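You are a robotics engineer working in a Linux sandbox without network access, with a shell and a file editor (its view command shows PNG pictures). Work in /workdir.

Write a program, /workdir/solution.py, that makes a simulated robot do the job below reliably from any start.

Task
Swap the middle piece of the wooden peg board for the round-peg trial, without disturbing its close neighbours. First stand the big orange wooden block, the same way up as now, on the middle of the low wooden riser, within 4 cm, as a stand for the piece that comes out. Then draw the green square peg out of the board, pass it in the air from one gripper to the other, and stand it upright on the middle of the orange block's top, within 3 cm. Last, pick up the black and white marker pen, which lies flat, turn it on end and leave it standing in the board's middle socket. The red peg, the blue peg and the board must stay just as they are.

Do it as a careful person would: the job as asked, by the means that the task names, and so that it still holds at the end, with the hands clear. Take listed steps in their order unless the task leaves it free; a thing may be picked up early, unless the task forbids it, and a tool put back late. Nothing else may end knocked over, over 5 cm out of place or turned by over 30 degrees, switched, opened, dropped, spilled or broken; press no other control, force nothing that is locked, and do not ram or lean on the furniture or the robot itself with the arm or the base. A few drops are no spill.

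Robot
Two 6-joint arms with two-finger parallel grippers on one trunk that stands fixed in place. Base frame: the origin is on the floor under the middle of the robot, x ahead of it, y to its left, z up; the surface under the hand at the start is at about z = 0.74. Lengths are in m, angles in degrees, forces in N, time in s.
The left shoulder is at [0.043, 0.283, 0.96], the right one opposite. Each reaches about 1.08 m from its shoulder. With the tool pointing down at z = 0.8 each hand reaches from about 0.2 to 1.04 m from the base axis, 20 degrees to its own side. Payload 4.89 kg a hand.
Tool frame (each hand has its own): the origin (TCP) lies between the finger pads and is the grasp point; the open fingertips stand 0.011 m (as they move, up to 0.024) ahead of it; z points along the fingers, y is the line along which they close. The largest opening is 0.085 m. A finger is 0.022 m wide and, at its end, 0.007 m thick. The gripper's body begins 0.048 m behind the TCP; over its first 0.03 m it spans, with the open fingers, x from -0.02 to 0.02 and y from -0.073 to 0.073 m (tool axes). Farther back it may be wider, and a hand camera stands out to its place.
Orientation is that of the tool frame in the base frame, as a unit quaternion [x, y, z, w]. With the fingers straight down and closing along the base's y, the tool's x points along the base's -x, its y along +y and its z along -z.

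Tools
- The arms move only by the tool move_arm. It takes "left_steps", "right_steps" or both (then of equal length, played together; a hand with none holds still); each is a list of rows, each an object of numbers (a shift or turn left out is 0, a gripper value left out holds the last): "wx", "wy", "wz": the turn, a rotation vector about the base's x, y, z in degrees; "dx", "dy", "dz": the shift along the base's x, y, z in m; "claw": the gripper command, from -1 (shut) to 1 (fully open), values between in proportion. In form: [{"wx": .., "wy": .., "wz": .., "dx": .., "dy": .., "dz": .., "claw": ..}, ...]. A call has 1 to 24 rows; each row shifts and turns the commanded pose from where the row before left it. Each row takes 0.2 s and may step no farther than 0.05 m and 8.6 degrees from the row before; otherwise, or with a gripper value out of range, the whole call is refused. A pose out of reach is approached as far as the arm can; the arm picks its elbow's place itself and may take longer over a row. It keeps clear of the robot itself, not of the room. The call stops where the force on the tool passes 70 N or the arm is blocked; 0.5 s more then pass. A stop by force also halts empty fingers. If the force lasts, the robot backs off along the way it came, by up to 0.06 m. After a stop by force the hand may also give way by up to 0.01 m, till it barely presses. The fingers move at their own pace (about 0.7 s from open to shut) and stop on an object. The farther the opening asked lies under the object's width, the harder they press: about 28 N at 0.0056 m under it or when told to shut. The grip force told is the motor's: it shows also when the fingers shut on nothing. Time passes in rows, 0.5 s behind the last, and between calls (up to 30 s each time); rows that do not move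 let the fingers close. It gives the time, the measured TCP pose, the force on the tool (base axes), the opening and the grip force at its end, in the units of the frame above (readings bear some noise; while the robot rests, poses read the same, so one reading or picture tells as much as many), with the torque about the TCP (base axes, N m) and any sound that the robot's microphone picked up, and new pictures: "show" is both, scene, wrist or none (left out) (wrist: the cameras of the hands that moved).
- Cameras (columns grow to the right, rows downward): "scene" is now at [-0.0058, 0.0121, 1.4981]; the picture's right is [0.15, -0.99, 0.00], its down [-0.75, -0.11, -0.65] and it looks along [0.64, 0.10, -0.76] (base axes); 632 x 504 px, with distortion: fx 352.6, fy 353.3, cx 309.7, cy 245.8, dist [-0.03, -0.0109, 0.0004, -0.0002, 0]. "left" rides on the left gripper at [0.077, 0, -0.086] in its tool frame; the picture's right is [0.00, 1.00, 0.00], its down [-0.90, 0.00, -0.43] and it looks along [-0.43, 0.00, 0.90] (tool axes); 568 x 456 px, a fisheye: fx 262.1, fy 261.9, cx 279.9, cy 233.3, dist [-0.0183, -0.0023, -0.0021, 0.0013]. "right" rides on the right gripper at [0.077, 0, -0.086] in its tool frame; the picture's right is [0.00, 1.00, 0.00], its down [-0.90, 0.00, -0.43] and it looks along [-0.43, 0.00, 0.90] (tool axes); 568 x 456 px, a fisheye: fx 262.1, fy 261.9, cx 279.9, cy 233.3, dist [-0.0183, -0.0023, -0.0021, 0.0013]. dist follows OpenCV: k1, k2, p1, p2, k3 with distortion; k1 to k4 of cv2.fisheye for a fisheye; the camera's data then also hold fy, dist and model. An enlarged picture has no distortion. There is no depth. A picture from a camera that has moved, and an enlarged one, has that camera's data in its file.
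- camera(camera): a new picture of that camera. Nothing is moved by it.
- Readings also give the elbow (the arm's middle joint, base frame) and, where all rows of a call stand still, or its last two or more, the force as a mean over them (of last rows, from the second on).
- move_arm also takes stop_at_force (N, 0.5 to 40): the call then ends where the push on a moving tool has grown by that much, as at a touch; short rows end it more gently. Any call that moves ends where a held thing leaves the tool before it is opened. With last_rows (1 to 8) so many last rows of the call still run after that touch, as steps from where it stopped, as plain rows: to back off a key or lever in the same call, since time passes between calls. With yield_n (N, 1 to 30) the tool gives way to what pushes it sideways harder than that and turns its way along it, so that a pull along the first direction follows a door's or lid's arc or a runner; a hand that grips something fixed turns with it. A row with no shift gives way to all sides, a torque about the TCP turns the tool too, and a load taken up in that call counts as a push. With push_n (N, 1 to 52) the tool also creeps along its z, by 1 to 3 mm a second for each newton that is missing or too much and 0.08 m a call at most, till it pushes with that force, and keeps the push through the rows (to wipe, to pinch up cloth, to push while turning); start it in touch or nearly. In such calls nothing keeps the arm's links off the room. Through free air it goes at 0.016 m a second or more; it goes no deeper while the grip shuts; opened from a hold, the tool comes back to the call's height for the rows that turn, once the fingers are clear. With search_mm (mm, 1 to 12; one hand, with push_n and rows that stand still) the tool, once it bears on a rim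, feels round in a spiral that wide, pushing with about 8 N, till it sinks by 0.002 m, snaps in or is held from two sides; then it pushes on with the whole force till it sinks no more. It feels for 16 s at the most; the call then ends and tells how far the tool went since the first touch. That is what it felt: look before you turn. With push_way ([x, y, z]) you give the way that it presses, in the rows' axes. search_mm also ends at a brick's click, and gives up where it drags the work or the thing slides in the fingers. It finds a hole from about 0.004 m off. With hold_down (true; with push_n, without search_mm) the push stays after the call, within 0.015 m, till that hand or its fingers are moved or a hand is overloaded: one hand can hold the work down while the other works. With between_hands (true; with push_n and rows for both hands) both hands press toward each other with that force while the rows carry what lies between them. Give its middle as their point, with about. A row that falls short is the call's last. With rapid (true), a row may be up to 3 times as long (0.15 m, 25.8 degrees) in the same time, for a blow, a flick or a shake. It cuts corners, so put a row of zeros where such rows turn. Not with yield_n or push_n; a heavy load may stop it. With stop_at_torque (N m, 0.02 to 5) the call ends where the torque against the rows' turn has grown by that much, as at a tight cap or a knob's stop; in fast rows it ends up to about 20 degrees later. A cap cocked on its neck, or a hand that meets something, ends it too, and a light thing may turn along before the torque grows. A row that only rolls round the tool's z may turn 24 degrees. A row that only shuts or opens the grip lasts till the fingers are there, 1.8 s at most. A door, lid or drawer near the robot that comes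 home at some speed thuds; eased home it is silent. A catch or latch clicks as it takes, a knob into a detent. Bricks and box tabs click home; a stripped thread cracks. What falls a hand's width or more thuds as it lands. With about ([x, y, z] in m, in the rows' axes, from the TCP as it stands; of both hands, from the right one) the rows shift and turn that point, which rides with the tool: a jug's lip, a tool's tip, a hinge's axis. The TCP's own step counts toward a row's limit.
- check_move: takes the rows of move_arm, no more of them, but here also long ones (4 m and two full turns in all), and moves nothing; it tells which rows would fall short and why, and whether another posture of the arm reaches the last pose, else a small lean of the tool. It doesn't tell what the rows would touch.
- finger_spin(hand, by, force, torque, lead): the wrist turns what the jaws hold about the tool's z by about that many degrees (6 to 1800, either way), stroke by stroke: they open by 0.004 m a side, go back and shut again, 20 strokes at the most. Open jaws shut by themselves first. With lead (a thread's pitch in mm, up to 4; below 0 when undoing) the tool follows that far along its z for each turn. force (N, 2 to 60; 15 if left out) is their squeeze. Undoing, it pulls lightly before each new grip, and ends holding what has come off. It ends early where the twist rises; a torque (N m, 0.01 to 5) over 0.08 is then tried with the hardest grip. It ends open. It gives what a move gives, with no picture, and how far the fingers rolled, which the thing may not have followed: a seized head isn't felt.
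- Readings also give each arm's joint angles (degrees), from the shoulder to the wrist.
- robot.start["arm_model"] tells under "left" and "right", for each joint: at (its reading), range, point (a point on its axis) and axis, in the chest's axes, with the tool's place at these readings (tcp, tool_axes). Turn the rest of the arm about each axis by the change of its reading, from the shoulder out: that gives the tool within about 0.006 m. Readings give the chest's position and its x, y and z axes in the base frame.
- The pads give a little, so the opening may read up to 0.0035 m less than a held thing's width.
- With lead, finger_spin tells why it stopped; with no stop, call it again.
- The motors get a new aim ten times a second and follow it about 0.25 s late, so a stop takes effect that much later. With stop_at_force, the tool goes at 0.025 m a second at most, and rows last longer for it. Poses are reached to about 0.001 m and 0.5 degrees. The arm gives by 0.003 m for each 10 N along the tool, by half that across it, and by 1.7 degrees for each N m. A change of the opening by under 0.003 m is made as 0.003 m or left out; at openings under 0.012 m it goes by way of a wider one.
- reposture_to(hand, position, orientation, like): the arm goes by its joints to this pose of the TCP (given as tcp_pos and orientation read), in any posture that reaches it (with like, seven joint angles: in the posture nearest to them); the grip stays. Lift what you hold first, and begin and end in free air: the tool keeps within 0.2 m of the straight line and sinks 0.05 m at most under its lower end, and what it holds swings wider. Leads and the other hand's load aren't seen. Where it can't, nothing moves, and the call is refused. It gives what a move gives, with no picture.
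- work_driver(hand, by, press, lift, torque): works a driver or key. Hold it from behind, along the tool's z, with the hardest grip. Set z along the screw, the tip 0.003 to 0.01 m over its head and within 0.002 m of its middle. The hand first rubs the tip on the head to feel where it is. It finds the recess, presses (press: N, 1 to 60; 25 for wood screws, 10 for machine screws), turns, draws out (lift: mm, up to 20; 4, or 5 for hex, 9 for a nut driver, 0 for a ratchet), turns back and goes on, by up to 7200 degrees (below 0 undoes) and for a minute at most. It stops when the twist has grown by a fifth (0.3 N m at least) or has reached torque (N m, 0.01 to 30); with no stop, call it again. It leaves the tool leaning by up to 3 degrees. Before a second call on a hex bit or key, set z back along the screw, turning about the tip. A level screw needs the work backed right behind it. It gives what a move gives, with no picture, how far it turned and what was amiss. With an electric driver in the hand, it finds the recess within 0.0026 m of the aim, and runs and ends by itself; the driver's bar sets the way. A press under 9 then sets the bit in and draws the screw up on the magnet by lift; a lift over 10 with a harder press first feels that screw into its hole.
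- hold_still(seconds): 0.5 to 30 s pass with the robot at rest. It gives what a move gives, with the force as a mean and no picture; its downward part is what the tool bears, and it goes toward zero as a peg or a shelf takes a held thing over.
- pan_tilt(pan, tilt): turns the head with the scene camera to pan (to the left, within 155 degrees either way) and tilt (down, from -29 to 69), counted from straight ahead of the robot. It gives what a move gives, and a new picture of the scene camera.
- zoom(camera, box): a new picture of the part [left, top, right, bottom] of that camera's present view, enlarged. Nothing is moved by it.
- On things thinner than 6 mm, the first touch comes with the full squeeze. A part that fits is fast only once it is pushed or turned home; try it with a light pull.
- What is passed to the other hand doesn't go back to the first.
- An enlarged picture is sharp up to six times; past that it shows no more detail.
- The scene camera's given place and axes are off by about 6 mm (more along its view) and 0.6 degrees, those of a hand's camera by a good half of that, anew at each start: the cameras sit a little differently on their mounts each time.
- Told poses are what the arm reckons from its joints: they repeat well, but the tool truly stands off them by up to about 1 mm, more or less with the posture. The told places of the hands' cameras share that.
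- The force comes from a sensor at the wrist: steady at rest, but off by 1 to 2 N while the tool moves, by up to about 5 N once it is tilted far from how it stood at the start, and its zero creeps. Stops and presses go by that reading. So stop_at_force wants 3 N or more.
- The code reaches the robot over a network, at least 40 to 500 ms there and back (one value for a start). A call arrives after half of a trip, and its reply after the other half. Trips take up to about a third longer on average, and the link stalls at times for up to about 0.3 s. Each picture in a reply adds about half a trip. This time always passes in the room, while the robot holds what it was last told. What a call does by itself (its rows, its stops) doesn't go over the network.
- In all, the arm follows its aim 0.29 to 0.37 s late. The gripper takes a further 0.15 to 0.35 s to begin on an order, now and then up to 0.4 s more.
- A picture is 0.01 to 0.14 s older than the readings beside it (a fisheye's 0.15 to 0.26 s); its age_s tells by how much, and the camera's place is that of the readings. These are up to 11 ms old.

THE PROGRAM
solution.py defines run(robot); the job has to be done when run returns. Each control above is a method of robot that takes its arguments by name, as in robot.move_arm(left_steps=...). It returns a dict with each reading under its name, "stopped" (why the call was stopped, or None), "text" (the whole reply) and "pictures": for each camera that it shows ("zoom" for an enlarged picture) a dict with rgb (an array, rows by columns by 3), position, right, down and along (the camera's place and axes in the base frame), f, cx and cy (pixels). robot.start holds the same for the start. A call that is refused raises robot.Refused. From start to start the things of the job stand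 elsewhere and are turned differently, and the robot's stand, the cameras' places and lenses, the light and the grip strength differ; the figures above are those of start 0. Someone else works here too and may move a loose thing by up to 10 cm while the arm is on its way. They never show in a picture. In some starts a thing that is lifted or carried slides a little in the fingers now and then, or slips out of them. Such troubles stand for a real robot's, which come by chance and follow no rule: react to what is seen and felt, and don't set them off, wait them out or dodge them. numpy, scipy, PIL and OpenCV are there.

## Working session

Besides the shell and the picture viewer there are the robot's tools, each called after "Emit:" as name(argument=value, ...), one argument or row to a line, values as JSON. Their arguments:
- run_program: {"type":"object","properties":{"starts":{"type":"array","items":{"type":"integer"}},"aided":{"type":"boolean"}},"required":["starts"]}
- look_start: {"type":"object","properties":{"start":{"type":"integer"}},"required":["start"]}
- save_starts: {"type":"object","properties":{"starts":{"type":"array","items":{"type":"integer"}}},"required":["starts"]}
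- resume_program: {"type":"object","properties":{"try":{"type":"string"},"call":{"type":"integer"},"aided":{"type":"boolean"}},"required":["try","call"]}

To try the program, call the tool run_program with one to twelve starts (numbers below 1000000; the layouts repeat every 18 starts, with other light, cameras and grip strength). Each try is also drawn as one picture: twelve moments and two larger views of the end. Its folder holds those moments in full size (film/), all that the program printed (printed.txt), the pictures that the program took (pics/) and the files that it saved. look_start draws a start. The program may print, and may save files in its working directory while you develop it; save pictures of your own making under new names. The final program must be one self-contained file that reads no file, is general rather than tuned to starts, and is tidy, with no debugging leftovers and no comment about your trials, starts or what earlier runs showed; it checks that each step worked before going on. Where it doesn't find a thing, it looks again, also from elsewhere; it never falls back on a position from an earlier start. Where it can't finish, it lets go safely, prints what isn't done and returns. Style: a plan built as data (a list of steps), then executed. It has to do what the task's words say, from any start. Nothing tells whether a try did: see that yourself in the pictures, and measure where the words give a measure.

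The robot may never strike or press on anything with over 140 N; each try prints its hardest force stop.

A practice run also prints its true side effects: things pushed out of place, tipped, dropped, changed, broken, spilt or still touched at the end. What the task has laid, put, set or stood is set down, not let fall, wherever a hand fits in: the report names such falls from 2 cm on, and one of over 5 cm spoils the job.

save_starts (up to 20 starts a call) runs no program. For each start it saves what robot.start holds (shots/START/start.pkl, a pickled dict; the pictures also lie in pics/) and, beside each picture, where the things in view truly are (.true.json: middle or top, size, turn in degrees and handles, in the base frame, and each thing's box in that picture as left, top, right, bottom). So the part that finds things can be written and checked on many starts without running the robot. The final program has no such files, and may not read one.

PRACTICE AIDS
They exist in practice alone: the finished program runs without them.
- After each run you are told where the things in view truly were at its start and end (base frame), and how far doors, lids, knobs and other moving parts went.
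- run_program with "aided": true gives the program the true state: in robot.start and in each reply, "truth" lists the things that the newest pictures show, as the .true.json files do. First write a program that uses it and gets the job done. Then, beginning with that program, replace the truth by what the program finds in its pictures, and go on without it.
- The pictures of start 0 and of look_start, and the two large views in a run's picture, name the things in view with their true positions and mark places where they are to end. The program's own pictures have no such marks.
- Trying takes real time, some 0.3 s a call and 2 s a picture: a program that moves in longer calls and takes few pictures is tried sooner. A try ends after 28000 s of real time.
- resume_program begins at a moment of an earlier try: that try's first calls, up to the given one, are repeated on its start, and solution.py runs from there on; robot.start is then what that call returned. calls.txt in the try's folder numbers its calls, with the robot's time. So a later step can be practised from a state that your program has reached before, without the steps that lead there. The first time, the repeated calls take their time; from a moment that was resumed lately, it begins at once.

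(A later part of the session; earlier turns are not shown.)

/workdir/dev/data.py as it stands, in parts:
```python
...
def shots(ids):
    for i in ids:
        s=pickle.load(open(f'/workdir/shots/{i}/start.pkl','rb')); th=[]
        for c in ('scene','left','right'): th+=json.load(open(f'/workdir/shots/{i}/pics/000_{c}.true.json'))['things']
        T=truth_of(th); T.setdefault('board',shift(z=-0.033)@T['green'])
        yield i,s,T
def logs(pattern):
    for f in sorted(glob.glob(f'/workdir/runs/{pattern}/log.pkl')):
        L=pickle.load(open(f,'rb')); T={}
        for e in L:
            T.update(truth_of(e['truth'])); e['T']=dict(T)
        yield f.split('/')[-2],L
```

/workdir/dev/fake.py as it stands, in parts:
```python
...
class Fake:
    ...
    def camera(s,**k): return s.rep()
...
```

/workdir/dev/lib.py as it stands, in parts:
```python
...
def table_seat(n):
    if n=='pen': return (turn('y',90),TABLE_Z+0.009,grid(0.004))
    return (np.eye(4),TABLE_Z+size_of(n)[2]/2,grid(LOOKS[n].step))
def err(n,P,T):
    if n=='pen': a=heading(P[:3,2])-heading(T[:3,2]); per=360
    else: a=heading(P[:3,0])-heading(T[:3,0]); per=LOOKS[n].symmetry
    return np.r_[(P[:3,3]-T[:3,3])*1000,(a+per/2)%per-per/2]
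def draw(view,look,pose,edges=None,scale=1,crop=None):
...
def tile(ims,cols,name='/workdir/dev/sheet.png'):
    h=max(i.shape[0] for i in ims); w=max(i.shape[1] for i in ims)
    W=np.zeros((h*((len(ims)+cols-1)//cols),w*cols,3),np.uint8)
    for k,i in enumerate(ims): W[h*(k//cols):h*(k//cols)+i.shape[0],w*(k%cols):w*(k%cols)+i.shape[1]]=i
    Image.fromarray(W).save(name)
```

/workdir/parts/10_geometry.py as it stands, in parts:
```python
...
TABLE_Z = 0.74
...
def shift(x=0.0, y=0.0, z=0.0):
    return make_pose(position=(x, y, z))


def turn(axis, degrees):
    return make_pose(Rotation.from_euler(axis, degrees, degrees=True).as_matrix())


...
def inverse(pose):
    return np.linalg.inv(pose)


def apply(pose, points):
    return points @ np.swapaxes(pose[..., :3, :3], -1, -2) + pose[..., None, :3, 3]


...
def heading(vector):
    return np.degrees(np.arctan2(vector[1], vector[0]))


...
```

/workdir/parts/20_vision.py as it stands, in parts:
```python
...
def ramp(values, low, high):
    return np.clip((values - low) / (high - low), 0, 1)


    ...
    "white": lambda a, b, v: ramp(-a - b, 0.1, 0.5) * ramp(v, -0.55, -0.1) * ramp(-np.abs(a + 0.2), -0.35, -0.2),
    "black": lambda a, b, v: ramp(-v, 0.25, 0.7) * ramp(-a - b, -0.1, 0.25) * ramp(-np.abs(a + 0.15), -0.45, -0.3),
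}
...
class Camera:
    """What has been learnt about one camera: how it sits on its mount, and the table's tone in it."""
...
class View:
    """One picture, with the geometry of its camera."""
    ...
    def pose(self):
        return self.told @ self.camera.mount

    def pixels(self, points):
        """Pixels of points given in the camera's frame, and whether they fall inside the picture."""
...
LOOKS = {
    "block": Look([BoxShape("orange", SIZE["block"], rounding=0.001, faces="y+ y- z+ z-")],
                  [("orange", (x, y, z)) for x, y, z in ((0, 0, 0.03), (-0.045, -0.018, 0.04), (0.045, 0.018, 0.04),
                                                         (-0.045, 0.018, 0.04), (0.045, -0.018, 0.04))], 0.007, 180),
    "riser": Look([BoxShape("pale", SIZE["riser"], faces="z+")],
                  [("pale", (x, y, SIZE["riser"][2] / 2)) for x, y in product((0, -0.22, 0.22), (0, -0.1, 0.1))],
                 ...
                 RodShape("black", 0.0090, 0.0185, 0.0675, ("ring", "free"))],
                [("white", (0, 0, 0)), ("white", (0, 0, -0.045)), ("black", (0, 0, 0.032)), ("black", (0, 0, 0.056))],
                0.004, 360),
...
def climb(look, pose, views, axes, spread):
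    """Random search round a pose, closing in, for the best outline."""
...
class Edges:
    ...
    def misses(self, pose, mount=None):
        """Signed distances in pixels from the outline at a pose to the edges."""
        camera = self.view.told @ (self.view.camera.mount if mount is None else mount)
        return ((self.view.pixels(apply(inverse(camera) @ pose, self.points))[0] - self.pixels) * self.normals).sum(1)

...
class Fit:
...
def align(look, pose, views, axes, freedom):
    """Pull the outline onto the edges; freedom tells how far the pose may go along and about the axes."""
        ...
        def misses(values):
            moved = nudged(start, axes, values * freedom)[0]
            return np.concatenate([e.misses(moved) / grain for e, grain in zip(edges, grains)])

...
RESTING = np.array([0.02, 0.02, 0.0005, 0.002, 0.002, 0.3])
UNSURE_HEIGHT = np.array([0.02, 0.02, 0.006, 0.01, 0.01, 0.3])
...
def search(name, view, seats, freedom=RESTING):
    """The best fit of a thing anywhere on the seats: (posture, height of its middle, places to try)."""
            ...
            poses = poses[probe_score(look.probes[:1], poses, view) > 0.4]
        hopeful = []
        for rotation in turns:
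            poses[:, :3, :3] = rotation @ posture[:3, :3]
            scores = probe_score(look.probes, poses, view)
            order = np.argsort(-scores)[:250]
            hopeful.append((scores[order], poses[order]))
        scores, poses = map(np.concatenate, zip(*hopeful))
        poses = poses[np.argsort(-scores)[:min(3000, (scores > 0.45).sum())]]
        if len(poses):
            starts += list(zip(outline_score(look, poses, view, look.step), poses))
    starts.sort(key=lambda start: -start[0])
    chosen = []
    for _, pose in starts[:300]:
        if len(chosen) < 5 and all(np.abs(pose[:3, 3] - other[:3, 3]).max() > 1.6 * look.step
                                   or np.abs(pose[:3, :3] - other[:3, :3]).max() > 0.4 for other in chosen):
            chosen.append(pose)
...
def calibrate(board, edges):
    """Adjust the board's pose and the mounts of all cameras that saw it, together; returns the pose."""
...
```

```bash
cd /workdir && cat parts/30_motion.py parts/40_grasps.py
```

```text
# ---------------------------------------------------------------- moving the arms

WIDE = 0.085
TOUCH_N = 4.0
REST = {"left": tool_pose((0.45, 0.58, 1.10)), "right": tool_pose((0.45, -0.52, 1.10))}


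class Dropped(Trouble):
    """A held thing has left the fingers."""


def rows_along(path, pace, gentle=True):
    """Split a path into move_arm calls: lists of poses one row apart, each call eased in and out."""
    moves = np.linalg.norm(np.diff(path[:, :3, 3], axis=0), axis=1)
    turns = Rotation.from_matrix(path[1:, :3, :3] @ np.swapaxes(path[:-1, :3, :3], 1, 2)).as_rotvec()
    effort = np.r_[0, np.cumsum(np.maximum(moves / pace, np.linalg.norm(turns, axis=1) / min(0.14, 4 * pace)) + 1e-9)]
    calls = int(np.ceil(effort[-1] / 20))
    count = int(np.ceil(effort[-1] / calls))
    speeds = np.r_[0.3, 0.7, np.ones(count - 1), 0.7, 0.3] if gentle and count > 1 else np.ones(count)
    for call in range(calls):
        marks = (call + np.cumsum(speeds) / speeds.sum()) * effort[-1] / calls
        index = np.clip(np.searchsorted(effort, marks) - 1, 0, len(moves) - 1)
        share = ((marks - effort[index]) / (effort[index + 1] - effort[index]))[:, None]
        poses = path[index].copy()
        poses[:, :3, 3] += share * (path[index + 1, :3, 3] - path[index, :3, 3])
        poses[:, :3, :3] = Rotation.from_rotvec(share * turns[index]).as_matrix() @ poses[:, :3, :3]
        yield poses


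class Body:
    """The robot, with what is known of the things around it and in its hands."""

    def __init__(self, robot):
        self.robot = robot
        self.reading = dict(robot.start)
        self.arms = {hand: Arm(hand, robot.start) for hand in HANDS}
        self.at = {}        # name -> pose of a thing that stands or lies somewhere
        self.held = {}      # hand -> (name, pose of the thing in the tool frame)

    def call(self, control, **arguments):
        try:
            reply = getattr(self.robot, control)(**arguments)
        except self.robot.Refused as refusal:
            raise Trouble(f"{control} was refused: {refusal}") from None
        self.reading.update(reply)
        return reply

    def tcp(self, hand):
        rotation = Rotation.from_quat(self.reading[hand + "_orientation"]).as_matrix()
        return make_pose(rotation, self.reading[hand + "_tcp_pos"])

    def opening(self, hand):
        return self.reading[hand + "_gripper_width"]

    def holder(self, name):
        return next((hand for hand, (held, _) in self.held.items() if held == name), None)

    def where(self, name):
        hand = self.holder(name)
        return self.tcp(hand) @ self.held[hand][1] if hand else self.at[name]

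    def arm_balls(self, hand, tcp=None, opening=None):
        """Balls over a whole arm with its gripper, as it stands or at the given tool pose."""
        poses = (self.tcp(hand) if tcp is None else tcp)[None]
        tool = placed(poses, hand_balls(self.opening(hand) if opening is None else opening))
        balls = np.concatenate([*self.arms[hand].link_balls(self.arms[hand].solve(poses)[1]), tool], 1)
        return balls[:, ~np.isnan(balls[0]).any(1)]

    def space(self, hand, opening=None, touching=(), other_arm=True):
        """The room of one arm; the things named in touching are no obstacles."""
        names = [name for name in self.at if name not in touching]
        space = Space(self.arms[hand], self.opening(hand) if opening is None else opening,
                      [(self.at[name], size_of(name)) for name in names],
                      self.arm_balls(OTHER[hand]) if other_arm else None)
        if hand in self.held and self.held[hand][0] not in touching:
            name, pose = self.held[hand]
            space.load = placed(pose[None], box_balls(size_of(name)))[0]
            space.fragile = [(self.at[peg], SIZE["peg"]) for peg in ("red", "blue")]
        return space

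    def check_hold(self):
        for hand, (name, pose) in list(self.held.items()):
            if self.opening(hand) < size_of(name).min() * 0.6:
                self.at[name] = self.tcp(hand) @ pose
                del self.held[hand]
                raise Dropped(f"the {name} slipped out of the {hand} hand")

    def follow(self, hand, path, pace, guard=None):
        """Play a path; returns True if a touch harder than the guard (N) ended it."""
        extra = {"stop_at_force": guard} if guard else {}
        for poses in rows_along(path, pace, gentle=not guard):
            rows, last = [], self.tcp(hand)
            poses = np.concatenate([straight(last, poses[0])[2:-1:2], poses])
            for pose in poses[:24]:
                spin = np.degrees(Rotation.from_matrix(pose[:3, :3] @ last[:3, :3].T).as_rotvec())
                values = np.r_[pose[:3, 3] - last[:3, 3], spin]
                rows.append(dict(zip(("dx", "dy", "dz", "wx", "wy", "wz"), map(float, values))))
                last = pose
            stopped = self.call("move_arm", **{hand + "_steps": rows}, **extra)["stopped"]
            if stopped and hand in self.held:
                self.call("hold_still", seconds=0.5)
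            self.check_hold()
            if stopped and guard:
                return True
            distance, angle = gap(self.tcp(hand), last)
            if stopped or distance > 0.012 or angle > 4:
                raise Trouble(f"the {hand} arm fell short of its path ({stopped or 'out of reach'})")
        return False

    def slide(self, hand, goal, pace=0.02, guard=None):
        """Move the tool straight to a pose."""
        return self.follow(hand, straight(self.tcp(hand), goal), pace, guard)

    def go(self, hand, goal):
        """Move the tool to a pose by a free route; the other arm makes way if it has to."""
        distance, angle = gap(self.tcp(hand), goal)
        if distance < 0.002 and angle < 0.5:
            return
        path = self.space(hand).route(self.tcp(hand), goal)
        other = OTHER[hand]
        if path is None and goal is not REST[hand] and gap(self.tcp(other), REST[other])[0] > 0.02:
            self.go(other, REST[other])
            path = self.space(hand).route(self.tcp(hand), goal)
        if path is None:
            raise Trouble(f"the {hand} arm has no free route")
        self.follow(hand, path, 0.028 if hand in self.held else 0.042)

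    def set_fingers(self, hand, opening):
        self.call("move_arm", **{hand + "_steps": [{"claw": float(np.clip(2 * opening / WIDE - 1, -1, 1))}]})

    def grasp(self, hand, name, pose):
        """Shut the fingers on a thing at the given pose; True if they stop at its width."""
        self.set_fingers(hand, 0)
        self.call("hold_still", seconds=0.5)
        if abs(self.opening(hand) - size_of(name).min() + 0.001) > 0.0045:
            return False
        inside = inverse(self.tcp(hand)) @ pose
        inside[1, 3] = 0.0
        self.held[hand] = (name, inside)
        self.at.pop(name, None)
        return True

    def release(self, hand, opening):
        name, inside = self.held.pop(hand)
        if not self.holder(name):
            self.at[name] = self.tcp(hand) @ inside
        self.set_fingers(hand, opening)


# ---------------------------------------------------------------- choosing grips and places

HOVER = 0.09            # height over a thing from which the hand looks at it
ABOVE_PLACE = 0.025     # a carried thing pauses this far over its place
OPENING = {"block": WIDE, "green": 0.062, "pen": 0.056}
ENOUGH_SLACK = 25.0


def raised(pose, height):
    return shift(z=height) @ pose


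def best(options, what):
    """The choice with the highest score from (score, choice) pairs."""
    options = [option for option in options if option[0] is not None]
    if not options:
        raise Trouble(f"there is no way to {what}")
    return max(options, key=lambda option: option[0])


def descent_slack(space, pose, height):
    """Joint slack, as far as it matters, on the way down to a pose; None if that way is not free."""
    slack = space.quality(np.array([raised(pose, h) for h in np.linspace(0, height, 4)]))
    return None if slack is None else min(slack, ENOUGH_SLACK) + 0.02 * slack


def block_grips(block):
    """(penalty, tool pose): across the block's width, as deep as the fingers' links allow."""
    for back, tilt in product((0, 180), (0, 18, 28, 36, 44, -18, -28, -36, -44)):
        depth = 0.03 * np.cos(np.radians(tilt)) - 0.0195 * abs(np.sin(np.radians(tilt))) - 0.004
        yield 0.3 * abs(tilt), block @ tool_pose((0, 0, SIZE["block"][2] / 2 - depth), back, tilt)


def socket_peg_grips(peg, board):
    """(penalty, tool pose): the peg's top, with the fingers shutting across the row of pegs."""
    along = heading(board[:3, 0])
    along += (heading(peg[:3, 0]) - along + 45) % 90 - 45
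    top = apply(peg, UP[None] * (SIZE["peg"][2] / 2 - 0.001))[0]
    for back, tilt in product((0, 180), (-12, -22, -32)):
        yield 0.1 * abs(tilt), tool_pose(top, along + back, tilt)


def lying_grips(thing, opening, offset, penalty=0.0):
    """(penalty, tool pose) for a rod that lies on the table: slanted, so it can be turned on end.

    The fingers lean toward the end that will be down, and touch it at the offset from its middle."""
    for tilt in (45, 35, 25):
        sin, cos = np.sin(np.radians(tilt)), np.cos(np.radians(tilt))
        position = thing[:3, 3] + thing[:3, 2] * (offset + fingertip(opening) * sin - 0.011 * cos)
        position[2] = TABLE_Z + 0.002 + fingertip(opening) * cos + 0.011 * sin
        yield penalty + 0.6 * (45 - tilt), tool_pose(position, heading(thing[:3, 2]), -tilt)


def pen_grips(pen):
    """Either end may go down; the butt is the broader one to stand on."""
    yield from lying_grips(pen, SIZE["pen"][0], 0.003)
    yield from lying_grips(pen @ turn("x", 180), SIZE["pen"][0], 0.003, penalty=8.0)


def taking_grip(peg, giver):
    """The second hand's pose on the peg's lower half, from the side away from the first hand."""
    toward = heading(apply(inverse(peg) @ giver, np.array([[0, 0, -1.0]]))[0])
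    tilt = 65
    aim = tool_pose((0, 0, -0.015), 90 * np.round(toward / 90), tilt)
    return peg @ aim @ shift(z=0.012 - fingertip(SIZE["peg"][0]))


def place_options(space, place, inside, height):
    """(slack, tool pose) for every turn about the vertical of a held thing at its place."""
    if inside[2, 2] > 0:
        place = place @ turn("x", 180)
    for yaw in range(0, 360, 10):
        pose = place @ turn("z", yaw) @ inverse(inside)
        yield descent_slack(space, pose, height), pose


def on_top(support, support_name, name):
    """The pose of a thing that stands on the middle of another's top."""
    return make_pose(position=support[:3, 3] + UP * (size_of(support_name)[2] + size_of(name)[2]) / 2)


def place_of(body, name):
    if name == "block":
        return on_top(body.at["riser"], "riser", name)
    if name == "green":
        return on_top(body.at["block"], "block", name)
    return raised(on_top(body.at["board"], "board", name), -SOCKET_DEPTH)


def place_space(body, hand, name, opening):
    return body.space(hand, opening, touching=(name, "green" if name == "pen" else name), other_arm=False)


def choose_place(body, name):
    """The tool pose that sets a held thing down at its place, with little rolling of the wrist."""
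    hand = body.holder(name)
    space, arm = place_space(body, hand, name, OPENING[name]), body.arms[hand]
    options = [(slack, pose) for slack, pose in place_options(space, place_of(body, name), body.held[hand][1], 0.06)
               if slack is not None]
    rolls = arm.solve(np.array([body.tcp(hand)] + [pose for _, pose in options]))[0][:, 5]
    return best([(slack - 0.01 * abs(roll - rolls[0]), pose) for (slack, pose), roll in zip(options, rolls[1:])],
                f"set the {name} down")[1]


def choose_grip(body, name, grips, hands=HANDS):
    """The hand and tool pose that take a thing best and can also set it down at its place."""
    options = []
    for hand, (penalty, pose) in product(hands, list(grips)):
        take = descent_slack(body.space(hand, OPENING[name], (name,), other_arm=False), pose, HOVER)
        if take is None:
            continue
        space, inside = place_space(body, hand, name, OPENING[name]), inverse(pose) @ body.at[name]
        puts = [slack for slack, _ in place_options(space, place_of(body, name), inside, 0.06) if slack is not None]
        if puts:
            near = np.linalg.norm(pose[:2, 3] - body.arms[hand].base[:2])
            options.append((min(take, max(puts)) - penalty - 3 * near, (hand, pose)))
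    return best(options, f"take the {name}")[1]


def choose_giver(body, grips):
    """The hand and tool pose to take the peg with, such that the other hand can set it down."""
    peg, options = body.at["green"], []
    for hand, (penalty, pose) in product(HANDS, list(grips)):
        take = descent_slack(body.space(hand, OPENING["green"], ("green",), other_arm=False), pose, HOVER)
        if take is None:
            continue
        space = place_space(body, OTHER[hand], "green", OPENING["green"])
        inside = inverse(taking_grip(peg, pose)) @ peg
        puts = [slack for slack, _ in place_options(space, place_of(body, "green"), inside, 0.06) if slack is not None]
        if puts:
            away = (pose[:3, 2] @ UP * UP - pose[:3, 2]) @ unit(body.arms[hand].base - peg[:3, 3])
            options.append((min(take, max(puts)) - penalty + 5 * away, (hand, pose)))
    return best(options, "take the green peg")[1]


def choose_meeting(body, giver):
    """The giving hand's pose for the hand-over: low over a free part of the table, easy for both arms."""
    taker, inside = OTHER[giver], body.held[giver][1]
    grip = taking_grip(np.eye(4), inverse(inside))
    pegs = np.array([shift(x, y, TABLE_Z + 0.115) @ turn("z", yaw) for x, y, yaw in
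                     product(np.arange(0.36, 0.62, 0.04), np.arange(-0.2, 0.3, 0.04), range(0, 360, 10))])
    plans = ((giver, inverse(inside)), (taker, grip), (taker, grip @ shift(z=-0.08)))
    slack = np.min([body.arms[hand].slack(body.arms[hand].solve(pegs @ pose)[0]) for hand, pose in plans], 0)
    balls = np.c_[pegs[:, :3, 3], np.zeros(len(pegs))][:, None]
    free = np.min([box_gap(balls * [1, 1, 0, 1] + [0, 0, pose[2, 3], 0], pose, size_of(name))
                   for name, pose in body.at.items()], 0)
    score = np.minimum(slack, 30) + 0.1 * slack + 200 * np.minimum(free, 0.13) - 20 * np.abs(pegs[:, 1, 3])
    for index in np.argsort(-np.where(slack > 0, score, -np.inf))[:300]:
        give, take = pegs[index] @ inverse(inside), pegs[index] @ grip
        space = body.space(taker, OPENING["green"], other_arm=False)
        giving_arm = body.arm_balls(giver, give)
        space.other_arm = giving_arm[:, np.linalg.norm(giving_arm[0, :, :3] - give[:3, 3], axis=1) > 0.06]
        if (space.quality(straight(take @ shift(z=-0.08), take), 0.012) is not None
                and body.space(giver, other_arm=False).quality(give[None], 0.02) is not None):
            return give
    raise Trouble("there is no place for the hands to meet")


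def viewpoints(body, hand, target, count, distance=0.13):
    """Free tool poses from which a hand's camera sees a point, turned as far apart as may be."""
    space = body.space(hand, other_arm=False)
    poses = [tool_pose(target, toward, tilt) @ shift(-0.02, 0, -distance)
             for tilt, toward in product((0, 20, -25, 40), range(0, 360, 30))]
    poses = [pose for pose in poses if (space.quality(pose[None], 0.035) or 0) > 8]
    if not poses:
        return []
    chosen = [min(poses, key=lambda pose: gap(pose, body.tcp(hand))[1])]
    while len(chosen) < count:
        chosen.append(max(poses, key=lambda pose: min(min(gap(pose, other)[1], 90) for other in chosen)))
    return chosen
```

```bash
cd /workdir && cat dev/aided_steps.py dev/fake.py dev/data.py dev/lib.py dev/t_scene.py dev/logsheet.py
```

```text
import pickle; np.set_printoptions(suppress=True,linewidth=200)
NAMES={"wooden block":"block","wooden riser":"riser","peg board":"board","red square peg":"red","green square peg":"green","blue square peg":"blue","marker pen":"pen"}
def true_pose(t):
    n=NAMES[t["name"]]
    if "centre" not in t: return shift(t["top"][0],t["top"][1],t["top"][2]-0.0365)@turn("z",t["yaw"])
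    if n=="pen": return shift(*t["centre"])@turn("z",t["yaw"])@turn("y",90)
    return shift(*t["centre"])@turn("z",t["yaw"])
class Job(Body):
    log=[]
    def call(self,control,**a):
        r=super().call(control,**a)
        if r.get("pictures"):
            self.log.append(dict(tag=self.tag,pictures=r["pictures"],truth=r.get("truth"),reading={k:v for k,v in self.reading.items() if k.startswith(("left_","right_","clock"))},held=dict(self.held),at=dict(self.at)))
        if r.get("stopped"): print("   stopped:",r["stopped"])
        s=""
        for t in r.get("truth",[]):
            n=NAMES.get(t["name"])
            if n and "centre" in t:
                h=self.holder(n)
                if h: s+=f" | {n} in {h} {(apply(inverse(self.tcp(h)),np.array([t['centre']]))[0]*1000).round()} z {t['centre'][2]} tilt {t['tilt']} w {self.opening(h)} F {self.reading[h+'_ft_force']}"
                elif n in self.at and np.linalg.norm(self.at[n][:3,3]-t["centre"])>0.004: s+=f" | {n} MOVED {t['centre']} {t['yaw']} {t['tilt']}"
        if s: print(f"{self.reading['clock']:6.1f} {control:10s} {self.tag}",s)
        return r
    def sync(self,r):
        for t in r.get("truth",[]):
            n=NAMES.get(t["name"])
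            if n and not self.holder(n): self.at[n]=true_pose(t)
    def see(self,cam,tag):
        self.tag=tag
        self.sync(self.call("camera",camera=cam))
    def zoom(self,name,tag,half):
        self.tag=tag
        c=self.scene; d=self.where(name)[:3,3]-c["position"]; z=d@c["along"]
        u,v=c["cx"]+c["f"]*(d@c["right"])/z,c["cy"]+c["f"]*(d@c["down"])/z; r=c["f"]*half/z
        self.sync(self.call("zoom",camera="scene",box=[int(max(0,u-r)),int(max(0,v-r*.8)),int(min(632,u+r)),int(min(504,v+r*.8))]))
def pick(j,name,choose):
    for attempt in range(4):
        hand,pose=choose()
        print("pick",name,hand,tool_coords(pose).round(3))
        seen=j.at[name].copy()
        j.set_fingers(hand,OPENING[name])
        j.go(hand,raised(pose,HOVER)); j.see(hand,"hover_"+name)
        if gap(seen,j.at[name])[0]>0.004: continue
        j.slide(hand,raised(pose,0.04)); j.see(hand,"near_"+name)
        if gap(seen,j.at[name])[0]>0.004: j.slide(hand,raised(pose,HOVER)); continue
        j.slide(hand,pose,0.005,guard=6); j.see(hand,"at_"+name)
        ok=j.grasp(hand,name,j.at[name]); print("grasp",ok,j.opening(hand),j.reading[hand+"_grip_force"])
        if ok:
            j.slide(hand,raised(j.tcp(hand),0.05 if name=="green" else 0.035),0.008); j.see(hand,"lifted_"+name)
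            return hand
        j.set_fingers(hand,OPENING[name]); j.slide(hand,raised(pose,HOVER))
    raise Trouble("pick")
def put(j,name):
    hand=j.holder(name)
    pose=choose_place(j,name); print("put",name,hand,j.held[hand][1][2,2]>0,tool_coords(pose).round(3))
    h=ABOVE_PLACE+(SOCKET_DEPTH if name=="pen" else 0)
    j.go(hand,raised(pose,h)); j.see(hand,"over_"+name)
    j.slide(hand,raised(pose,0.008),0.005,guard=TOUCH_N)
    t=j.slide(hand,raised(pose,-0.01),0.001,guard=TOUCH_N)
    print("touch",t,(j.tcp(hand)[:3,3]-pose[:3,3]).round(4),j.reading[hand+"_ft_force"])
    j.see(hand,"down_"+name)
    j.release(hand,OPENING[name])
    j.slide(hand,raised(j.tcp(hand),0.07) if name=="block" else j.tcp(hand)@shift(z=-0.07),0.012)
    j.see(hand,"left_"+name)
    j.go(hand,REST[hand]); j.zoom(name,"placed_"+name,0.3 if name=="block" else 0.16)
def run(robot):
    j=Job(robot); j.tag="start"; j.sync(robot.start)
    try:
        for h in HANDS: j.go(h,REST[h])
        j.tag="survey"; r=j.call("pan_tilt",pan=8,tilt=50); j.sync(r); j.scene=r["pictures"]["scene"]
        for h in HANDS: j.see(h,"survey")
        if "board" not in j.at: j.at["board"]=raised(j.at["green"],-0.033)
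        j.zoom("board","survey_board",0.16); j.zoom("riser","survey_riser",0.32); j.zoom("block","survey_block",0.14)
        for h in HANDS:
            for p in viewpoints(j,h,j.at["green"][:3,3]+0.02*UP,3):
                print("view",h,tool_coords(p).round(2))
                j.go(h,p); j.see(h,"calib")
            j.go(h,REST[h])
        pick(j,"block",lambda:choose_grip(j,"block",block_grips(j.at["block"])))
        put(j,"block")
        a=pick(j,"green",lambda:choose_giver(j,socket_peg_grips(j.at["green"],j.at["board"]))); b=OTHER[a]
        give=choose_meeting(j,a); print("meet",tool_coords(give).round(3))
        j.go(a,give); j.see(a,"meet")
        take=taking_grip(j.where("green"),j.tcp(a))
        j.set_fingers(b,OPENING["green"])
        j.go(b,take@shift(z=-0.08)); j.see(b,"meet_far")
        j.slide(b,take,0.005,guard=6); j.see(b,"meet_at")
        print("take",j.grasp(b,"green",j.where("green")),j.opening(b),j.reading[b+"_ft_force"],gap(j.tcp(b),take))
        j.release(a,OPENING["green"]); j.slide(a,j.tcp(a)@shift(z=-0.07),0.012); j.see(b,"passed")
        j.go(a,REST[a])
        put(j,"green")
        j.see("scene","before_pen")
        pick(j,"pen",lambda:choose_grip(j,"pen",pen_grips(j.at["pen"])))
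        put(j,"pen")
        j.see("scene","end"); print("END",[(t["name"],t["tilt"]) for t in j.reading["truth"] if t["name"] in NAMES and "tilt" in t and t["tilt"]])
    except Trouble as e:
        print("TROUBLE",e)
        j.see("scene","trouble")
        for h in HANDS: j.see(h,"trouble")
    print("."*10+"\n"*3000)
    pickle.dump(j.log,open("log.pkl","wb"))
# a purely kinematic stand-in, to try the planner without the simulator
import pickle, json, sys, time, numpy as np
from scipy.spatial.transform import Rotation as Ro
class Fake:
    class Refused(Exception): pass
    def __init__(s,i):
        s.start=pickle.load(open(f'/workdir/shots/{i}/start.pkl','rb'))
        th={}
        for c in ['scene','left','right']:
            for t in json.load(open(f'/workdir/shots/{i}/pics/000_{c}.true.json'))['things']: th[t['name']]=t
        s.start['truth']=list(th.values()); s.r={k:v for k,v in s.start.items() if k.startswith(('left_','right_','clock'))}; s.n=0; s.want=0.055
    def rep(s,**k): s.n+=1; return dict(s.r,stopped=None,truth=[],**k)
    def move_arm(s,left_steps=None,right_steps=None,**k):
        for h,rows in(('left',left_steps),('right',right_steps)):
            if not rows: continue
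            assert len(rows)<=24
            for r in rows:
                d=np.array([r.get(a,0) for a in('dx','dy','dz')]); w=np.array([r.get(a,0) for a in('wx','wy','wz')])
                assert np.linalg.norm(d)<=0.05 and np.linalg.norm(w)<=8.6,(d,w)
                s.r[h+'_tcp_pos']=list(np.array(s.r[h+'_tcp_pos'])+d)
                s.r[h+'_orientation']=list((Ro.from_rotvec(w,degrees=True)*Ro.from_quat(s.r[h+'_orientation'])).as_quat())
                if 'claw' in r:
                    if r['claw']==-1: s.r[h+'_gripper_width']={0.085:0.054,0.062:0.029,0.056:0.017}[round(s.r[h+'_gripper_width'],3)]
                    else: s.r[h+'_gripper_width']=(r['claw']+1)/2*0.085
                s.r['clock']+=0.2
        return s.rep()
    def hold_still(s,**k): return s.rep()
    def camera(s,**k): return s.rep()
    def zoom(s,**k): return s.rep()
    def pan_tilt(s,**k): return s.rep(pictures={'scene':s.start['pictures']['scene']})
if __name__=='__main__':
    import os; os.chdir('/tmp'); sys.path.insert(0,'/workdir'); import solution
    for i in map(int,sys.argv[1:]):
        t=time.time(); f=Fake(i); print('=====',i); solution.run(f); print('calls',f.n,'clock',round(f.r['clock']),'cpu',round(time.time()-t,1))
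import pickle, json, glob, numpy as np
NAMES={"wooden block":"block","wooden riser":"riser","peg board":"board","red square peg":"red","green square peg":"green","blue square peg":"blue","marker pen":"pen"}
def true_pose(t):
    n=NAMES[t["name"]]
    if "centre" not in t: return shift(t["top"][0],t["top"][1],t["top"][2]-0.0365)@turn("z",t["yaw"])
    if n=="pen": return shift(*t["centre"])@turn("z",t["yaw"])@turn("y",90-t["tilt"])
    return shift(*t["centre"])@turn("z",t["yaw"])
def truth_of(things):
    out={}
    for t in things or []:
        if t["name"] in NAMES and ("centre" in t or NAMES[t["name"]] not in out): out[NAMES[t["name"]]]=true_pose(t)
    return out
def shots(ids):
    for i in ids:
        s=pickle.load(open(f'/workdir/shots/{i}/start.pkl','rb')); th=[]
        for c in ('scene','left','right'): th+=json.load(open(f'/workdir/shots/{i}/pics/000_{c}.true.json'))['things']
        T=truth_of(th); T.setdefault('board',shift(z=-0.033)@T['green'])
        yield i,s,T
def logs(pattern):
    for f in sorted(glob.glob(f'/workdir/runs/{pattern}/log.pkl')):
        L=pickle.load(open(f,'rb')); T={}
        for e in L:
            T.update(truth_of(e['truth'])); e['T']=dict(T)
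        yield f.split('/')[-2],L
exec(open('/workdir/parts/10_geometry.py').read()); exec(open('/workdir/parts/20_vision.py').read()); exec(open('/workdir/dev/data.py').read())
import time,sys
from PIL import Image
np.set_printoptions(suppress=True,precision=2,linewidth=200)
def grid(step,x=(0.2,1.15),y=(-0.6,0.85)):
    return np.array(np.meshgrid(np.arange(*x,step),np.arange(*y,step))).reshape(2,-1).T
def table_seat(n):
    if n=='pen': return (turn('y',90),TABLE_Z+0.009,grid(0.004))
    return (np.eye(4),TABLE_Z+size_of(n)[2]/2,grid(LOOKS[n].step))
def err(n,P,T):
    if n=='pen': a=heading(P[:3,2])-heading(T[:3,2]); per=360
    else: a=heading(P[:3,0])-heading(T[:3,0]); per=LOOKS[n].symmetry
    return np.r_[(P[:3,3]-T[:3,3])*1000,(a+per/2)%per-per/2]
def draw(view,look,pose,edges=None,scale=1,crop=None):
    im=cv2.resize(view.lens['rgb'],None,fx=scale,fy=scale,interpolation=cv2.INTER_CUBIC).copy()
    tc=inverse(view.pose())@pose; allp=[]
    for sh in look.shapes:
        p,o,b=(x[0] for x in sh.outline(inverse(tc)[None,:3,3])); uv,seen=view.pixels(apply(tc,p))
        for u in uv[b&seen]: cv2.circle(im,tuple(((u+.5)*scale).astype(int)),1,(0,255,255),-1); allp.append((u+.5)*scale)
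    if edges is not None:
        for u,w in zip(edges.pixels,edges.weights):
            if w>0.3: cv2.circle(im,tuple(((u+.5)*scale).astype(int)),1,(255,0,255),-1)
    if crop and allp:
        a=np.array(allp); c=(a.min(0)+a.max(0))/2; r=(a.max(0)-a.min(0)).max()*0.65+5
        M=np.array([[crop/2/r,0,crop/2-c[0]*crop/2/r],[0,crop/2/r,crop/2-c[1]*crop/2/r]]); im=cv2.warpAffine(im,M,(crop,crop),flags=cv2.INTER_AREA)
    return im
def tile(ims,cols,name='/workdir/dev/sheet.png'):
    h=max(i.shape[0] for i in ims); w=max(i.shape[1] for i in ims)
    W=np.zeros((h*((len(ims)+cols-1)//cols),w*cols,3),np.uint8)
    for k,i in enumerate(ims): W[h*(k//cols):h*(k//cols)+i.shape[0],w*(k%cols):w*(k%cols)+i.shape[1]]=i
    Image.fromarray(W).save(name)
exec(open('/workdir/dev/lib.py').read())
for i,s,T in shots(map(int,sys.argv[1:])):
    v=View(s['pictures']['scene'],Camera('scene')); out=f'{i:3d}'
    for n in ('board','riser','block','pen'):
        t=time.time(); f=search(n,v,[table_seat(n)],UNSURE_HEIGHT)
        out+=f' | {n} '+('none' if f is None else f'{err(n,f.pose,T[n]).round()} {f.match:.2f} {time.time()-t:.1f}s')
    print(out,flush=True)
import sys,pickle
from PIL import Image, ImageDraw
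# usage: logsheet.py cols width run:tag[,tag...] ...
cols,w=int(sys.argv[1]),int(sys.argv[2]); h=int(w*0.8)
ims=[]
for a in sys.argv[3:]:
    run,tags=a.split(':'); L=pickle.load(open(f'/workdir/runs/{run}/log.pkl','rb'))
    for i,e in enumerate(L):
        if e['tag'] in tags.split(',') or str(i) in tags.split(','):
            for c,p in e['pictures'].items(): ims.append((f'{run} {i} {e["tag"]} {c}',Image.fromarray(p['rgb'])))
W=Image.new('RGB',(w*cols,h*((len(ims)+cols-1)//cols)))
for k,(t,im) in enumerate(ims):
    s=min(w/im.width,h/im.height); im=im.resize((int(im.width*s),int(im.height*s)),Image.LANCZOS)
    ImageDraw.Draw(im).text((3,3),t,fill=(255,255,0)); W.paste(im,(w*(k%cols),h*(k//cols)))
W.save('/workdir/dev/sheet.png')
```

```bash
cd /workdir && cat > dev/t_pen.py <<'EOF'
exec(open('/workdir/dev/lib.py').read())
ims=[]
for i,s,T in shots(range(18)):
    v=View(s['pictures']['scene'],Camera('scene'))
    c=apply(inverse(v.pose()),T['pen'][None,:3,3]); uv,seen=v.pixels(c); u,w=uv[0].round().astype(int)
    def crop(im):
        M=np.array([[3,0,96-3*u],[0,3,96-3*w]],float); return cv2.warpAffine(im,M,(192,192),flags=cv2.INTER_CUBIC)
    ims.append(crop(v.lens['rgb']))
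    print(i,T['pen'][:3,3],u,w)
tile(ims,6)
EOF
python3 dev/t_pen.py
```

```text
0 [0.56 0.4  0.75] 201 251
1 [0.56 0.22 0.75] 191 283
2 [0.63 0.21 0.75] 226 285
3 [0.47 0.54 0.75] 194 262
4 [0.28 0.23 0.75] 212 322
5 [0.37 0.35 0.75] 173 336
6 [0.42 0.21 0.75] 245 267
7 [0.41 0.49 0.75] 165 316
8 [0.44 0.59 0.75] 201 282
9 [0.45 0.26 0.75] 203 353
10 [0.35 0.29 0.75] 205 328
11 [0.29 0.24 0.75] 165 363
12 [0.5  0.39 0.75] 239 219
13 [0.56 0.45 0.75] 153 252
14 [0.35 0.32 0.75] 180 319
15 [0.44 0.57 0.75] 160 248
16 [0.53 0.18 0.75] 186 329
17 [0.53 0.41 0.75] 245 214
```

View /workdir/dev/sheet.png

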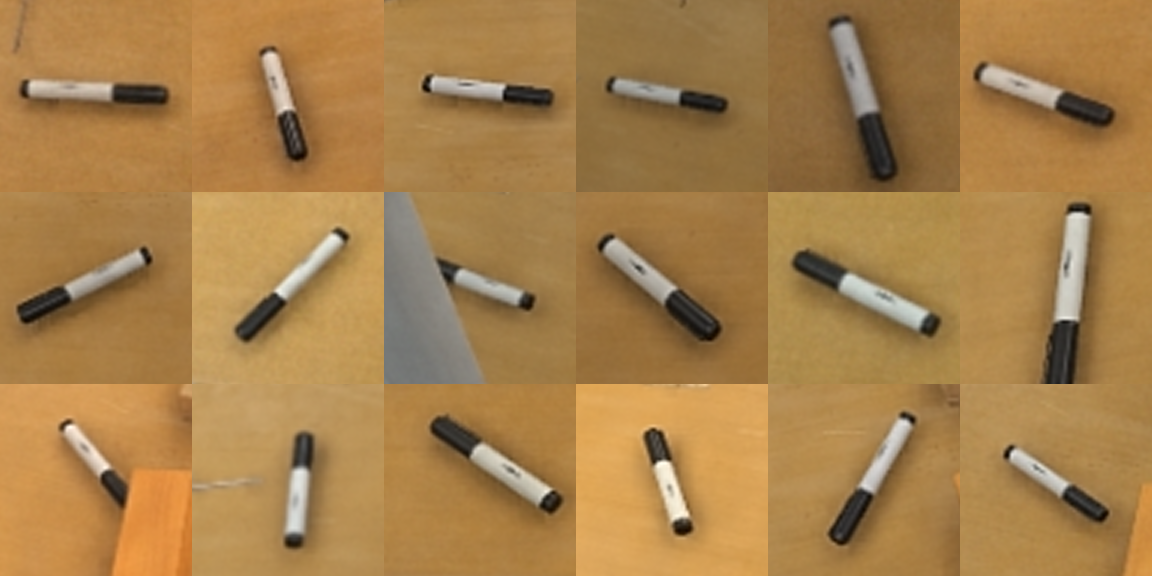

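```bash
cd /workdir && python3 - <<'EOF'
import re
p='parts/20_vision.py'; s=open(p).read()
s=s.replace('''    "black": lambda''','''    "wood": lambda a, b, v: ramp(-np.abs(a), -0.2, -0.12) * ramp(-np.abs(b), -0.25, -0.15) * ramp(v, -0.9, -0.6),
    "black": lambda''')
s=s.replace('''("black", (0, 0, 0.032)), ("black", (0, 0, 0.056))],''','''("black", (0, 0, 0.032)), ("black", (0, 0, 0.056)),
                 *[("wood", (0, y, z)) for y, z in product((-0.02, 0.02), (-0.03, 0.04))]],''')
s=s.replace("(scores > 0.45).sum()","(scores > 0.55).sum()")
open(p,'w').write(s)
EOF
python3 dev/t_scene.py $(seq 0 17)
```

```text
  0 | board [ 1.  3. -3. -1.] 1.00 2.4s | riser [-0.  2. -7. -0.] 1.00 0.3s | block [ 3.  2. -7. -0.] 1.00 0.4s | pen [ 6.  4. -2. -1.] 0.85 4.7s
  1 | board [-2.  7. -2.  0.] 1.00 2.6s | riser [ 3. 11. -5.  1.] 1.00 0.3s | block [ 2.  3. -5.  1.] 1.00 0.4s | pen [-3.  5. -3.  0.] 0.81 4.4s
  2 | board [ 1. -6.  1. -1.] 1.00 2.2s | riser [  2. -10.   1.  -0.] 0.92 0.4s | block [ 6. -4. -6. -1.] 1.00 0.6s | pen [10. -6. -2. -1.] 0.85 4.3s
  3 | board [-0.  7. -6.  0.] 1.00 2.3s | riser [-5.  5. -2. -0.] 0.76 0.3s | block [-2.  7. -5.  1.] 1.00 0.5s | pen [ 1.  8. -2. -1.] 0.82 4.0s
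  4 | board [ 2.  5. -1. -0.] 1.00 2.3s | riser [3. 5. 1. 0.] 1.00 0.3s | block [ 5.  3. -7.  0.] 1.00 0.5s | pen [ 2.  2. -1.  0.] 0.82 3.7s
  5 | board [ 0. 11.  2. -0.] 1.00 2.4s | riser [ 2. 12.  4.  0.] 1.00 0.4s | block [ 4.  9. -5. -0.] 1.00 0.6s | pen [ 3. 12. -0.  0.] 0.83 4.6s
  6 | board [ 5. 12. -3. -1.] 1.00 2.3s | riser [ 8. 13. -7.  0.] 1.00 0.3s | block [10. 11. -8. -0.] 1.00 0.6s | pen [ 5. 11.  1. -1.] 0.88 3.8s
  7 | board [11. -2. -5.  1.] 1.00 2.2s | riser [ 5. -5.  2. -0.] 0.64 0.3s | block [ 5. -3. -0.  0.] 0.99 0.6s | pen [ 7. -2. -2. -0.] 0.86 3.8s
  8 | board [15. 14. -4.  2.] 1.00 2.1s | riser [10. 17.  2.  1.] 0.74 0.3s | block [10.  9.  0.  1.] 1.00 0.5s | pen [ 5. 11. -0.  0.] 0.77 4.6s
  9 | board [10. 14. -5.  0.] 0.96 1.8s | riser [10. 19. -4.  1.] 0.94 0.2s | block [12. 12. -7.  0.] 1.00 0.5s | pen [ 4. 14. -2.  1.] 0.83 3.8s
 10 | board [-5. -5. -0. -2.] 1.00 2.1s | riser [-9. -6.  4.  0.] 0.91 0.3s | block [-4. -4. -4. -1.] 1.00 0.4s | pen [-3. -1. -2. -1.] 0.97 3.2s
 11 | board [-8. -9. -6. -1.] 0.96 2.3s | riser [ -9. -11.  -8.   0.] 0.94 0.4s | block [-7. -7. -6. -0.] 0.99 0.6s | pen [-5. -7. -5. -1.] 0.95 2.4s
 12 | board [21.  9. -3. -0.] 1.00 1.6s | riser [28. 12. -4. -1.] 0.74 0.2s | block [18.  9. -1.  0.] 1.00 0.5s | pen [20.  7.  0. -2.] 0.69 4.2s
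 13 | board [  0.  -6. -11.   1.] 1.00 2.2s | riser [-12.  -8.  -2.   1.] 0.76 0.3s | block [  3.  -7. -12.   0.] 0.88 0.5s | pen [ -9. -13.  -4.  -1.] 0.93 4.0s
 14 | board [ 19. -13.  -2.   0.] 1.00 2.5s | riser [ 16. -19.   3.  -0.] 0.79 0.3s | block [ 15. -12.  -1.  -0.] 1.00 0.6s | pen [17. -9. -2. -2.] 0.97 4.9s
 15 | board [ 6.  7. -1.  1.] 1.00 1.7s | riser [5. 8. 2. 1.] 0.63 0.2s | block [ 4.  6. -1.  1.] 0.97 0.4s | pen [ 1.  7. -2. -0.] 0.96 4.5s
 16 | board [ 7. -5. -7.  1.] 1.00 2.6s | riser [ 6. -6. -5.  1.] 0.88 0.3s | block [ 9. -5. -8. -0.] 1.00 0.5s | pen [ 4. -9. -4. -0.] 0.84 3.7s
 17 | board [ 4.  4. -9.  1.] 1.00 1.9s | riser [-0.  4. -5.  1.] 0.85 0.3s | block [-1.  1. -4.  0.] 1.00 0.6s | pen [-1. -0. -3. -0.] 0.83 6.0s
```

```bash
cd /workdir && cat > dev/t_cal.py <<'EOF'
exec(open('/workdir/dev/lib.py').read())
def track(name,pose,views,spread,freedom=RESTING):
    look=LOOKS[name]
    pose,_=climb(look,pose,views,np.eye(3),np.r_[spread,spread,0,0,0,0.04])
    return align(look,pose,views,np.eye(3),freedom)
def calibrated(L,verbose=False):
    cams={n:Camera(n) for n in ('scene','left','right')}
    def view(e):
        (k,p),=e['pictures'].items(); return View(p,cams['scene' if k=='zoom' else k])
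    sv=[e for e in L if e['tag']=='survey']; vs=[view(e) for e in sv]
    T=sv[0]['T']; T.setdefault('board',shift(z=-0.033)@T['green'])
    f=search('board',vs[0],[table_seat('board')],UNSURE_HEIGHT); board=f.pose; edges=[]
    if verbose: print(' scene',err('board',board,T['board']))
    for e in L:
        if e['tag'] in('survey_board','calib'):
            v=view(e); f=track('board',board,[v],0.008,UNSURE_HEIGHT)
            if verbose: print('  ',v.camera.name,err('board',f.pose,T['board']),round(f.match,2))
            if f.match>0.5: edges+=f.edges
    board[2,3]=TABLE_Z+0.021; board=shift(*board[:3,3])@turn('z',heading(board[:3,0]))
    board=calibrate(board,edges)
    if verbose:
        print(' cal',err('board',board,T['board']),[ (n,(c.mount[:3,3]*1000).round(1),np.degrees(Rotation.from_matrix(c.mount[:3,:3]).as_rotvec()).round(2)) for n,c in cams.items()])
        print(' rms',[round(float(np.median(np.abs(e.misses(board))[e.weights>.5])),2) for e in edges])
    return cams,view,board
if __name__=='__main__':
    for name,L in logs('00[34]*'):
        print(name); calibrated(L,True)
EOF
python3 dev/t_cal.py
```

```text
003_start0
 scene [ 1.22  2.42 -3.72 -0.85]
   scene [ 1.56  1.72 -5.12 -0.4 ] 0.87
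   left [-0.5   1.08 -0.51  0.06] 0.77
   left [-2.39 -0.29 -0.88 -0.17] 0.92
   left [-0.08 -1.69 -0.23  0.11] 0.75
   right [ 0.14  0.26 -2.44  0.1 ] 0.79
   right [-0.76 -0.65 -3.26 -0.32] 0.89
   right [ 0.08  0.16 -2.48 -0.02] 0.99
 cal [-0.35 -0.23 -0.08 -0.11] [('scene', array([-0.4, -0.6, -4.7]), array([ 0.01,  0.1 , -0.38])), ('left', array([-0.9, -0. , -0.2]), array([ 0.01, -0.14,  0.12])), ('right', array([-0.8,  1.3, -2.1]), array([-0.03,  0.06, -0.04]))]
 rms [0.16, 0.28, 0.39, 0.26, 0.59, 0.54, 0.38]
003_start8
 scene [12.37 11.74 -2.63  1.67]
   scene [ 9.9   9.61 -0.76  1.41] 0.84
   left [-2.99  3.1   1.87 -0.06] 0.83
   left [-1.48 -1.9   1.07 -0.41] 0.86
   left [ 2.92  0.92  1.87 -0.25] 0.74
   right [ 0.75 -1.14  1.07 -0.01] 0.78
   right [ 3.3  -0.53  0.21 -0.18] 0.8
   right [ 2.05  1.9   2.23 -0.04] 0.77
 cal [ 0.32  0.79  0.52 -0.04] [('scene', array([-0.3,  2. , -2.8]), array([-0.3 ,  0.31,  0.4 ])), ('left', array([-1.5,  1.5,  2.6]), array([-0.15, -0.1 ,  0.01])), ('right', array([ 3.6,  2.6, -0.8]), array([ 0.14, -0.17, -0.38]))]
 rms [0.18, 0.37, 0.54, 0.42, 1.28, 0.39, 0.47]
004_start1
 scene [-0.09  7.06 -3.62  0.27]
   scene [ 0.75  5.6  -5.74  0.61] 0.86
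   left [ 2.46 -1.56 -2.9  -0.17] 0.78
   left [-1.66  3.76 -2.91 -0.35] 0.93
   left [-3.84 -0.34 -2.5  -0.02] 0.78
   right [ 2.36 -0.55 -6.07  0.15] 0.76
   right [-1.67  3.27 -5.84 -0.07] 0.96
   right [-2.89 -1.88 -6.04  0.15] 0.94
 cal [-0.53  0.24 -0.2   0.05] [('scene', array([ 0.6, -0.7, -4.6]), array([0.15, 0.29, 0.42])), ('left', array([ 1.3, -1.4, -3.5]), array([ 0.09,  0.08, -0.16])), ('right', array([ 0.7,  0.8, -6.2]), array([0.19, 0.02, 0.06]))]
 rms [0.12, 0.23, 0.34, 0.29, 0.19, 0.45, 0.42]
004_start2
 scene [ 2.45 -6.5  -1.61 -0.94]
   scene [ 3.13 -7.43 -3.04 -0.87] 0.85
   left [ 1.95  2.4  -2.19  0.09] 0.78
   left [-3.89  0.87 -2.38  0.01] 0.96
   left [-0.99 -3.13 -2.    0.27] 0.81
   right [-2.7  -2.43  4.92 -0.46] 0.79
   right [ 1.63 -0.99  4.63 -0.65] 0.92
   right [-1.73  2.71  4.61 -0.42] 0.95
 cal [-0.48 -0.04  0.03 -0.25] [('scene', array([-1.7,  0.1, -4.7]), array([-0.05, -0.37, -0.28])), ('left', array([-1.7, -0.6, -2.6]), array([ 0.09, -0.19,  0.24])), ('right', array([ 1.9, -0.2,  5.3]), array([-0.03,  0.11, -0.14]))]
 rms [0.16, 0.3, 0.51, 0.35, 0.31, 0.56, 0.34]
004_start3
 scene [ 0.38  7.56 -5.29  0.37]
   scene [-0.04  6.49 -5.44  0.16] 0.87
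   left [-4.89 -3.41  0.8  -0.25] 0.78
   left [ 5.36 -2.06  0.04 -0.77] 0.96
   left [ 2.66  7.75 -3.26 -0.31] 0.59
   right [-2.54 -2.5   0.44 -0.04] 0.85
   right [ 2.85  0.14 -0.02 -0.4 ] 0.92
   right [-1.36  4.58  0.87 -0.06] 0.93
 cal [ 0.23  0.28  0.01 -0.28] [('scene', array([ 0.1, -1.5, -2.3]), array([ 0.15,  0.33, -0.2 ])), ('left', array([3.3, 4.3, 2.8]), array([-0.11,  0.18, -0.16])), ('right', array([2.9, 1.7, 1.7]), array([-0.11,  0.01,  0.17]))]
 rms [0.34, 0.42, 0.56, 0.53, 0.22, 0.44, 0.35]
004_start4
 scene [ 2.44  4.62 -2.14 -0.13]
   scene [ 2.88  3.93 -3.32  0.38] 0.83
   left [ 4.64 -0.23 -2.79 -0.39] 0.77
   left [-0.45  1.95 -3.19 -0.58] 0.94
   left [-0.36 -2.29 -2.84 -0.31] 0.83
   right [-2.33  3.61 -2.14  0.83] 0.61
   right [ 3.08 -5.94  5.6  -0.01] 0.88
   right [3.6  4.98 5.72 0.22] 0.91
 cal [ 1.23 -0.37  0.04 -0.05] [('scene', array([-0.3, -0.2, -3.4]), array([0.03, 0.26, 0.09])), ('left', array([-0.3, -0.5, -3.4]), array([ 0.12,  0.08, -0.31])), ('right', array([0.4, 2.7, 7.5]), array([-0.15, -0.17,  0.21]))]
 rms [0.2, 0.43, 0.57, 0.5, 0.65, 0.66, 0.57]
004_start7
 scene [ 8.31 -2.55 -3.63  1.29]
   scene [ 7.77 -3.95 -3.62  0.7 ] 0.73
   left [ 0.19 -2.18 -4.75  0.23] 0.73
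   left [ 1.1   2.04 -5.26 -0.22] 0.92
   left [-1.17  2.69 -4.91  0.13] 0.74
   right [ 0.26  4.76 -4.6   0.09] 0.79
   right [-4.35 -0.38 -5.28 -0.17] 0.88
   right [ 1.82 -1.15 -4.22  0.11] 0.99
 cal [-0.27  0.42 -0.18  0.08] [('scene', array([-1.9,  0.5, -2.5]), array([-0.12, -0.26, -0.1 ])), ('left', array([ 1.8,  1.9, -4. ]), array([-0.02,  0.15,  0.03])), ('right', array([-2.7,  1.3, -3.9]), array([-0.05, -0.2 , -0.05]))]
 rms [0.18, 0.44, 0.66, 0.4, 0.5, 0.45, 0.43]
004_start8
 scene [13.75 12.33 -4.01  1.87]
   scene [ 9.92  9.66 -0.7   1.4 ] 0.83
   left [-3.26  3.3   1.55 -0.12] 0.8
   left [-1.82 -1.7   0.8  -0.42] 0.87
   left [ 2.63  0.84  1.73 -0.13] 0.77
   right [ 0.81 -1.21  1.22 -0.05] 0.8
   right [ 3.03 -0.26  0.37 -0.15] 0.8
   right [ 3.71  4.39 -3.75  0.13] 0.6
 cal [ 0.17  0.98  0.36 -0.  ] [('scene', array([-0. ,  2. , -2.6]), array([-0.31,  0.28,  0.37])), ('left', array([-1.5,  1.7,  2.6]), array([-0.1 , -0.13, -0.  ])), ('right', array([ 3.3,  2.6, -1.6]), array([ 0.07, -0.1 , -0.32]))]
 rms [0.13, 0.39, 0.55, 0.55, 0.99, 0.43, 0.48]
```

```bash
cd /workdir && cat > dev/t_cal2.py <<'EOF'
exec(open('/workdir/dev/t_cal.py').read().split("if __name__")[0])
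ims=[]
for name,L in logs('004_start[34]'):
    cams,view,board=calibrated(L)
    for e in L:
        if e['tag'] in('calib',) and len(ims)<6 and (name.endswith('3'))==('left' in e['pictures']):
            v=view(e); f=align(LOOKS['board'],board,[v],np.eye(3),RESTING); print(name,err('board',f.pose,e['T']['board']),f.match)
            ims.append(draw(v,LOOKS['board'],f.pose,f.edges[0],2,420))
tile(ims,3)
EOF
python3 dev/t_cal2.py
```

```text
004_start3 [ 0.53  0.24  0.07 -0.14] 0.7861609988742404
004_start3 [ 0.26  0.03 -0.03 -0.38] 0.9027777777777778
004_start3 [ 0.51  0.28 -0.05 -0.18] 0.740134080251058
004_start4 [ 0.65 -0.65  0.44 -0.01] 0.8143895467122396
004_start4 [ 0.99 -0.97  0.22 -0.18] 0.875
004_start4 [ 0.87 -0.28  0.18 -0.02] 0.8694306479560004
```

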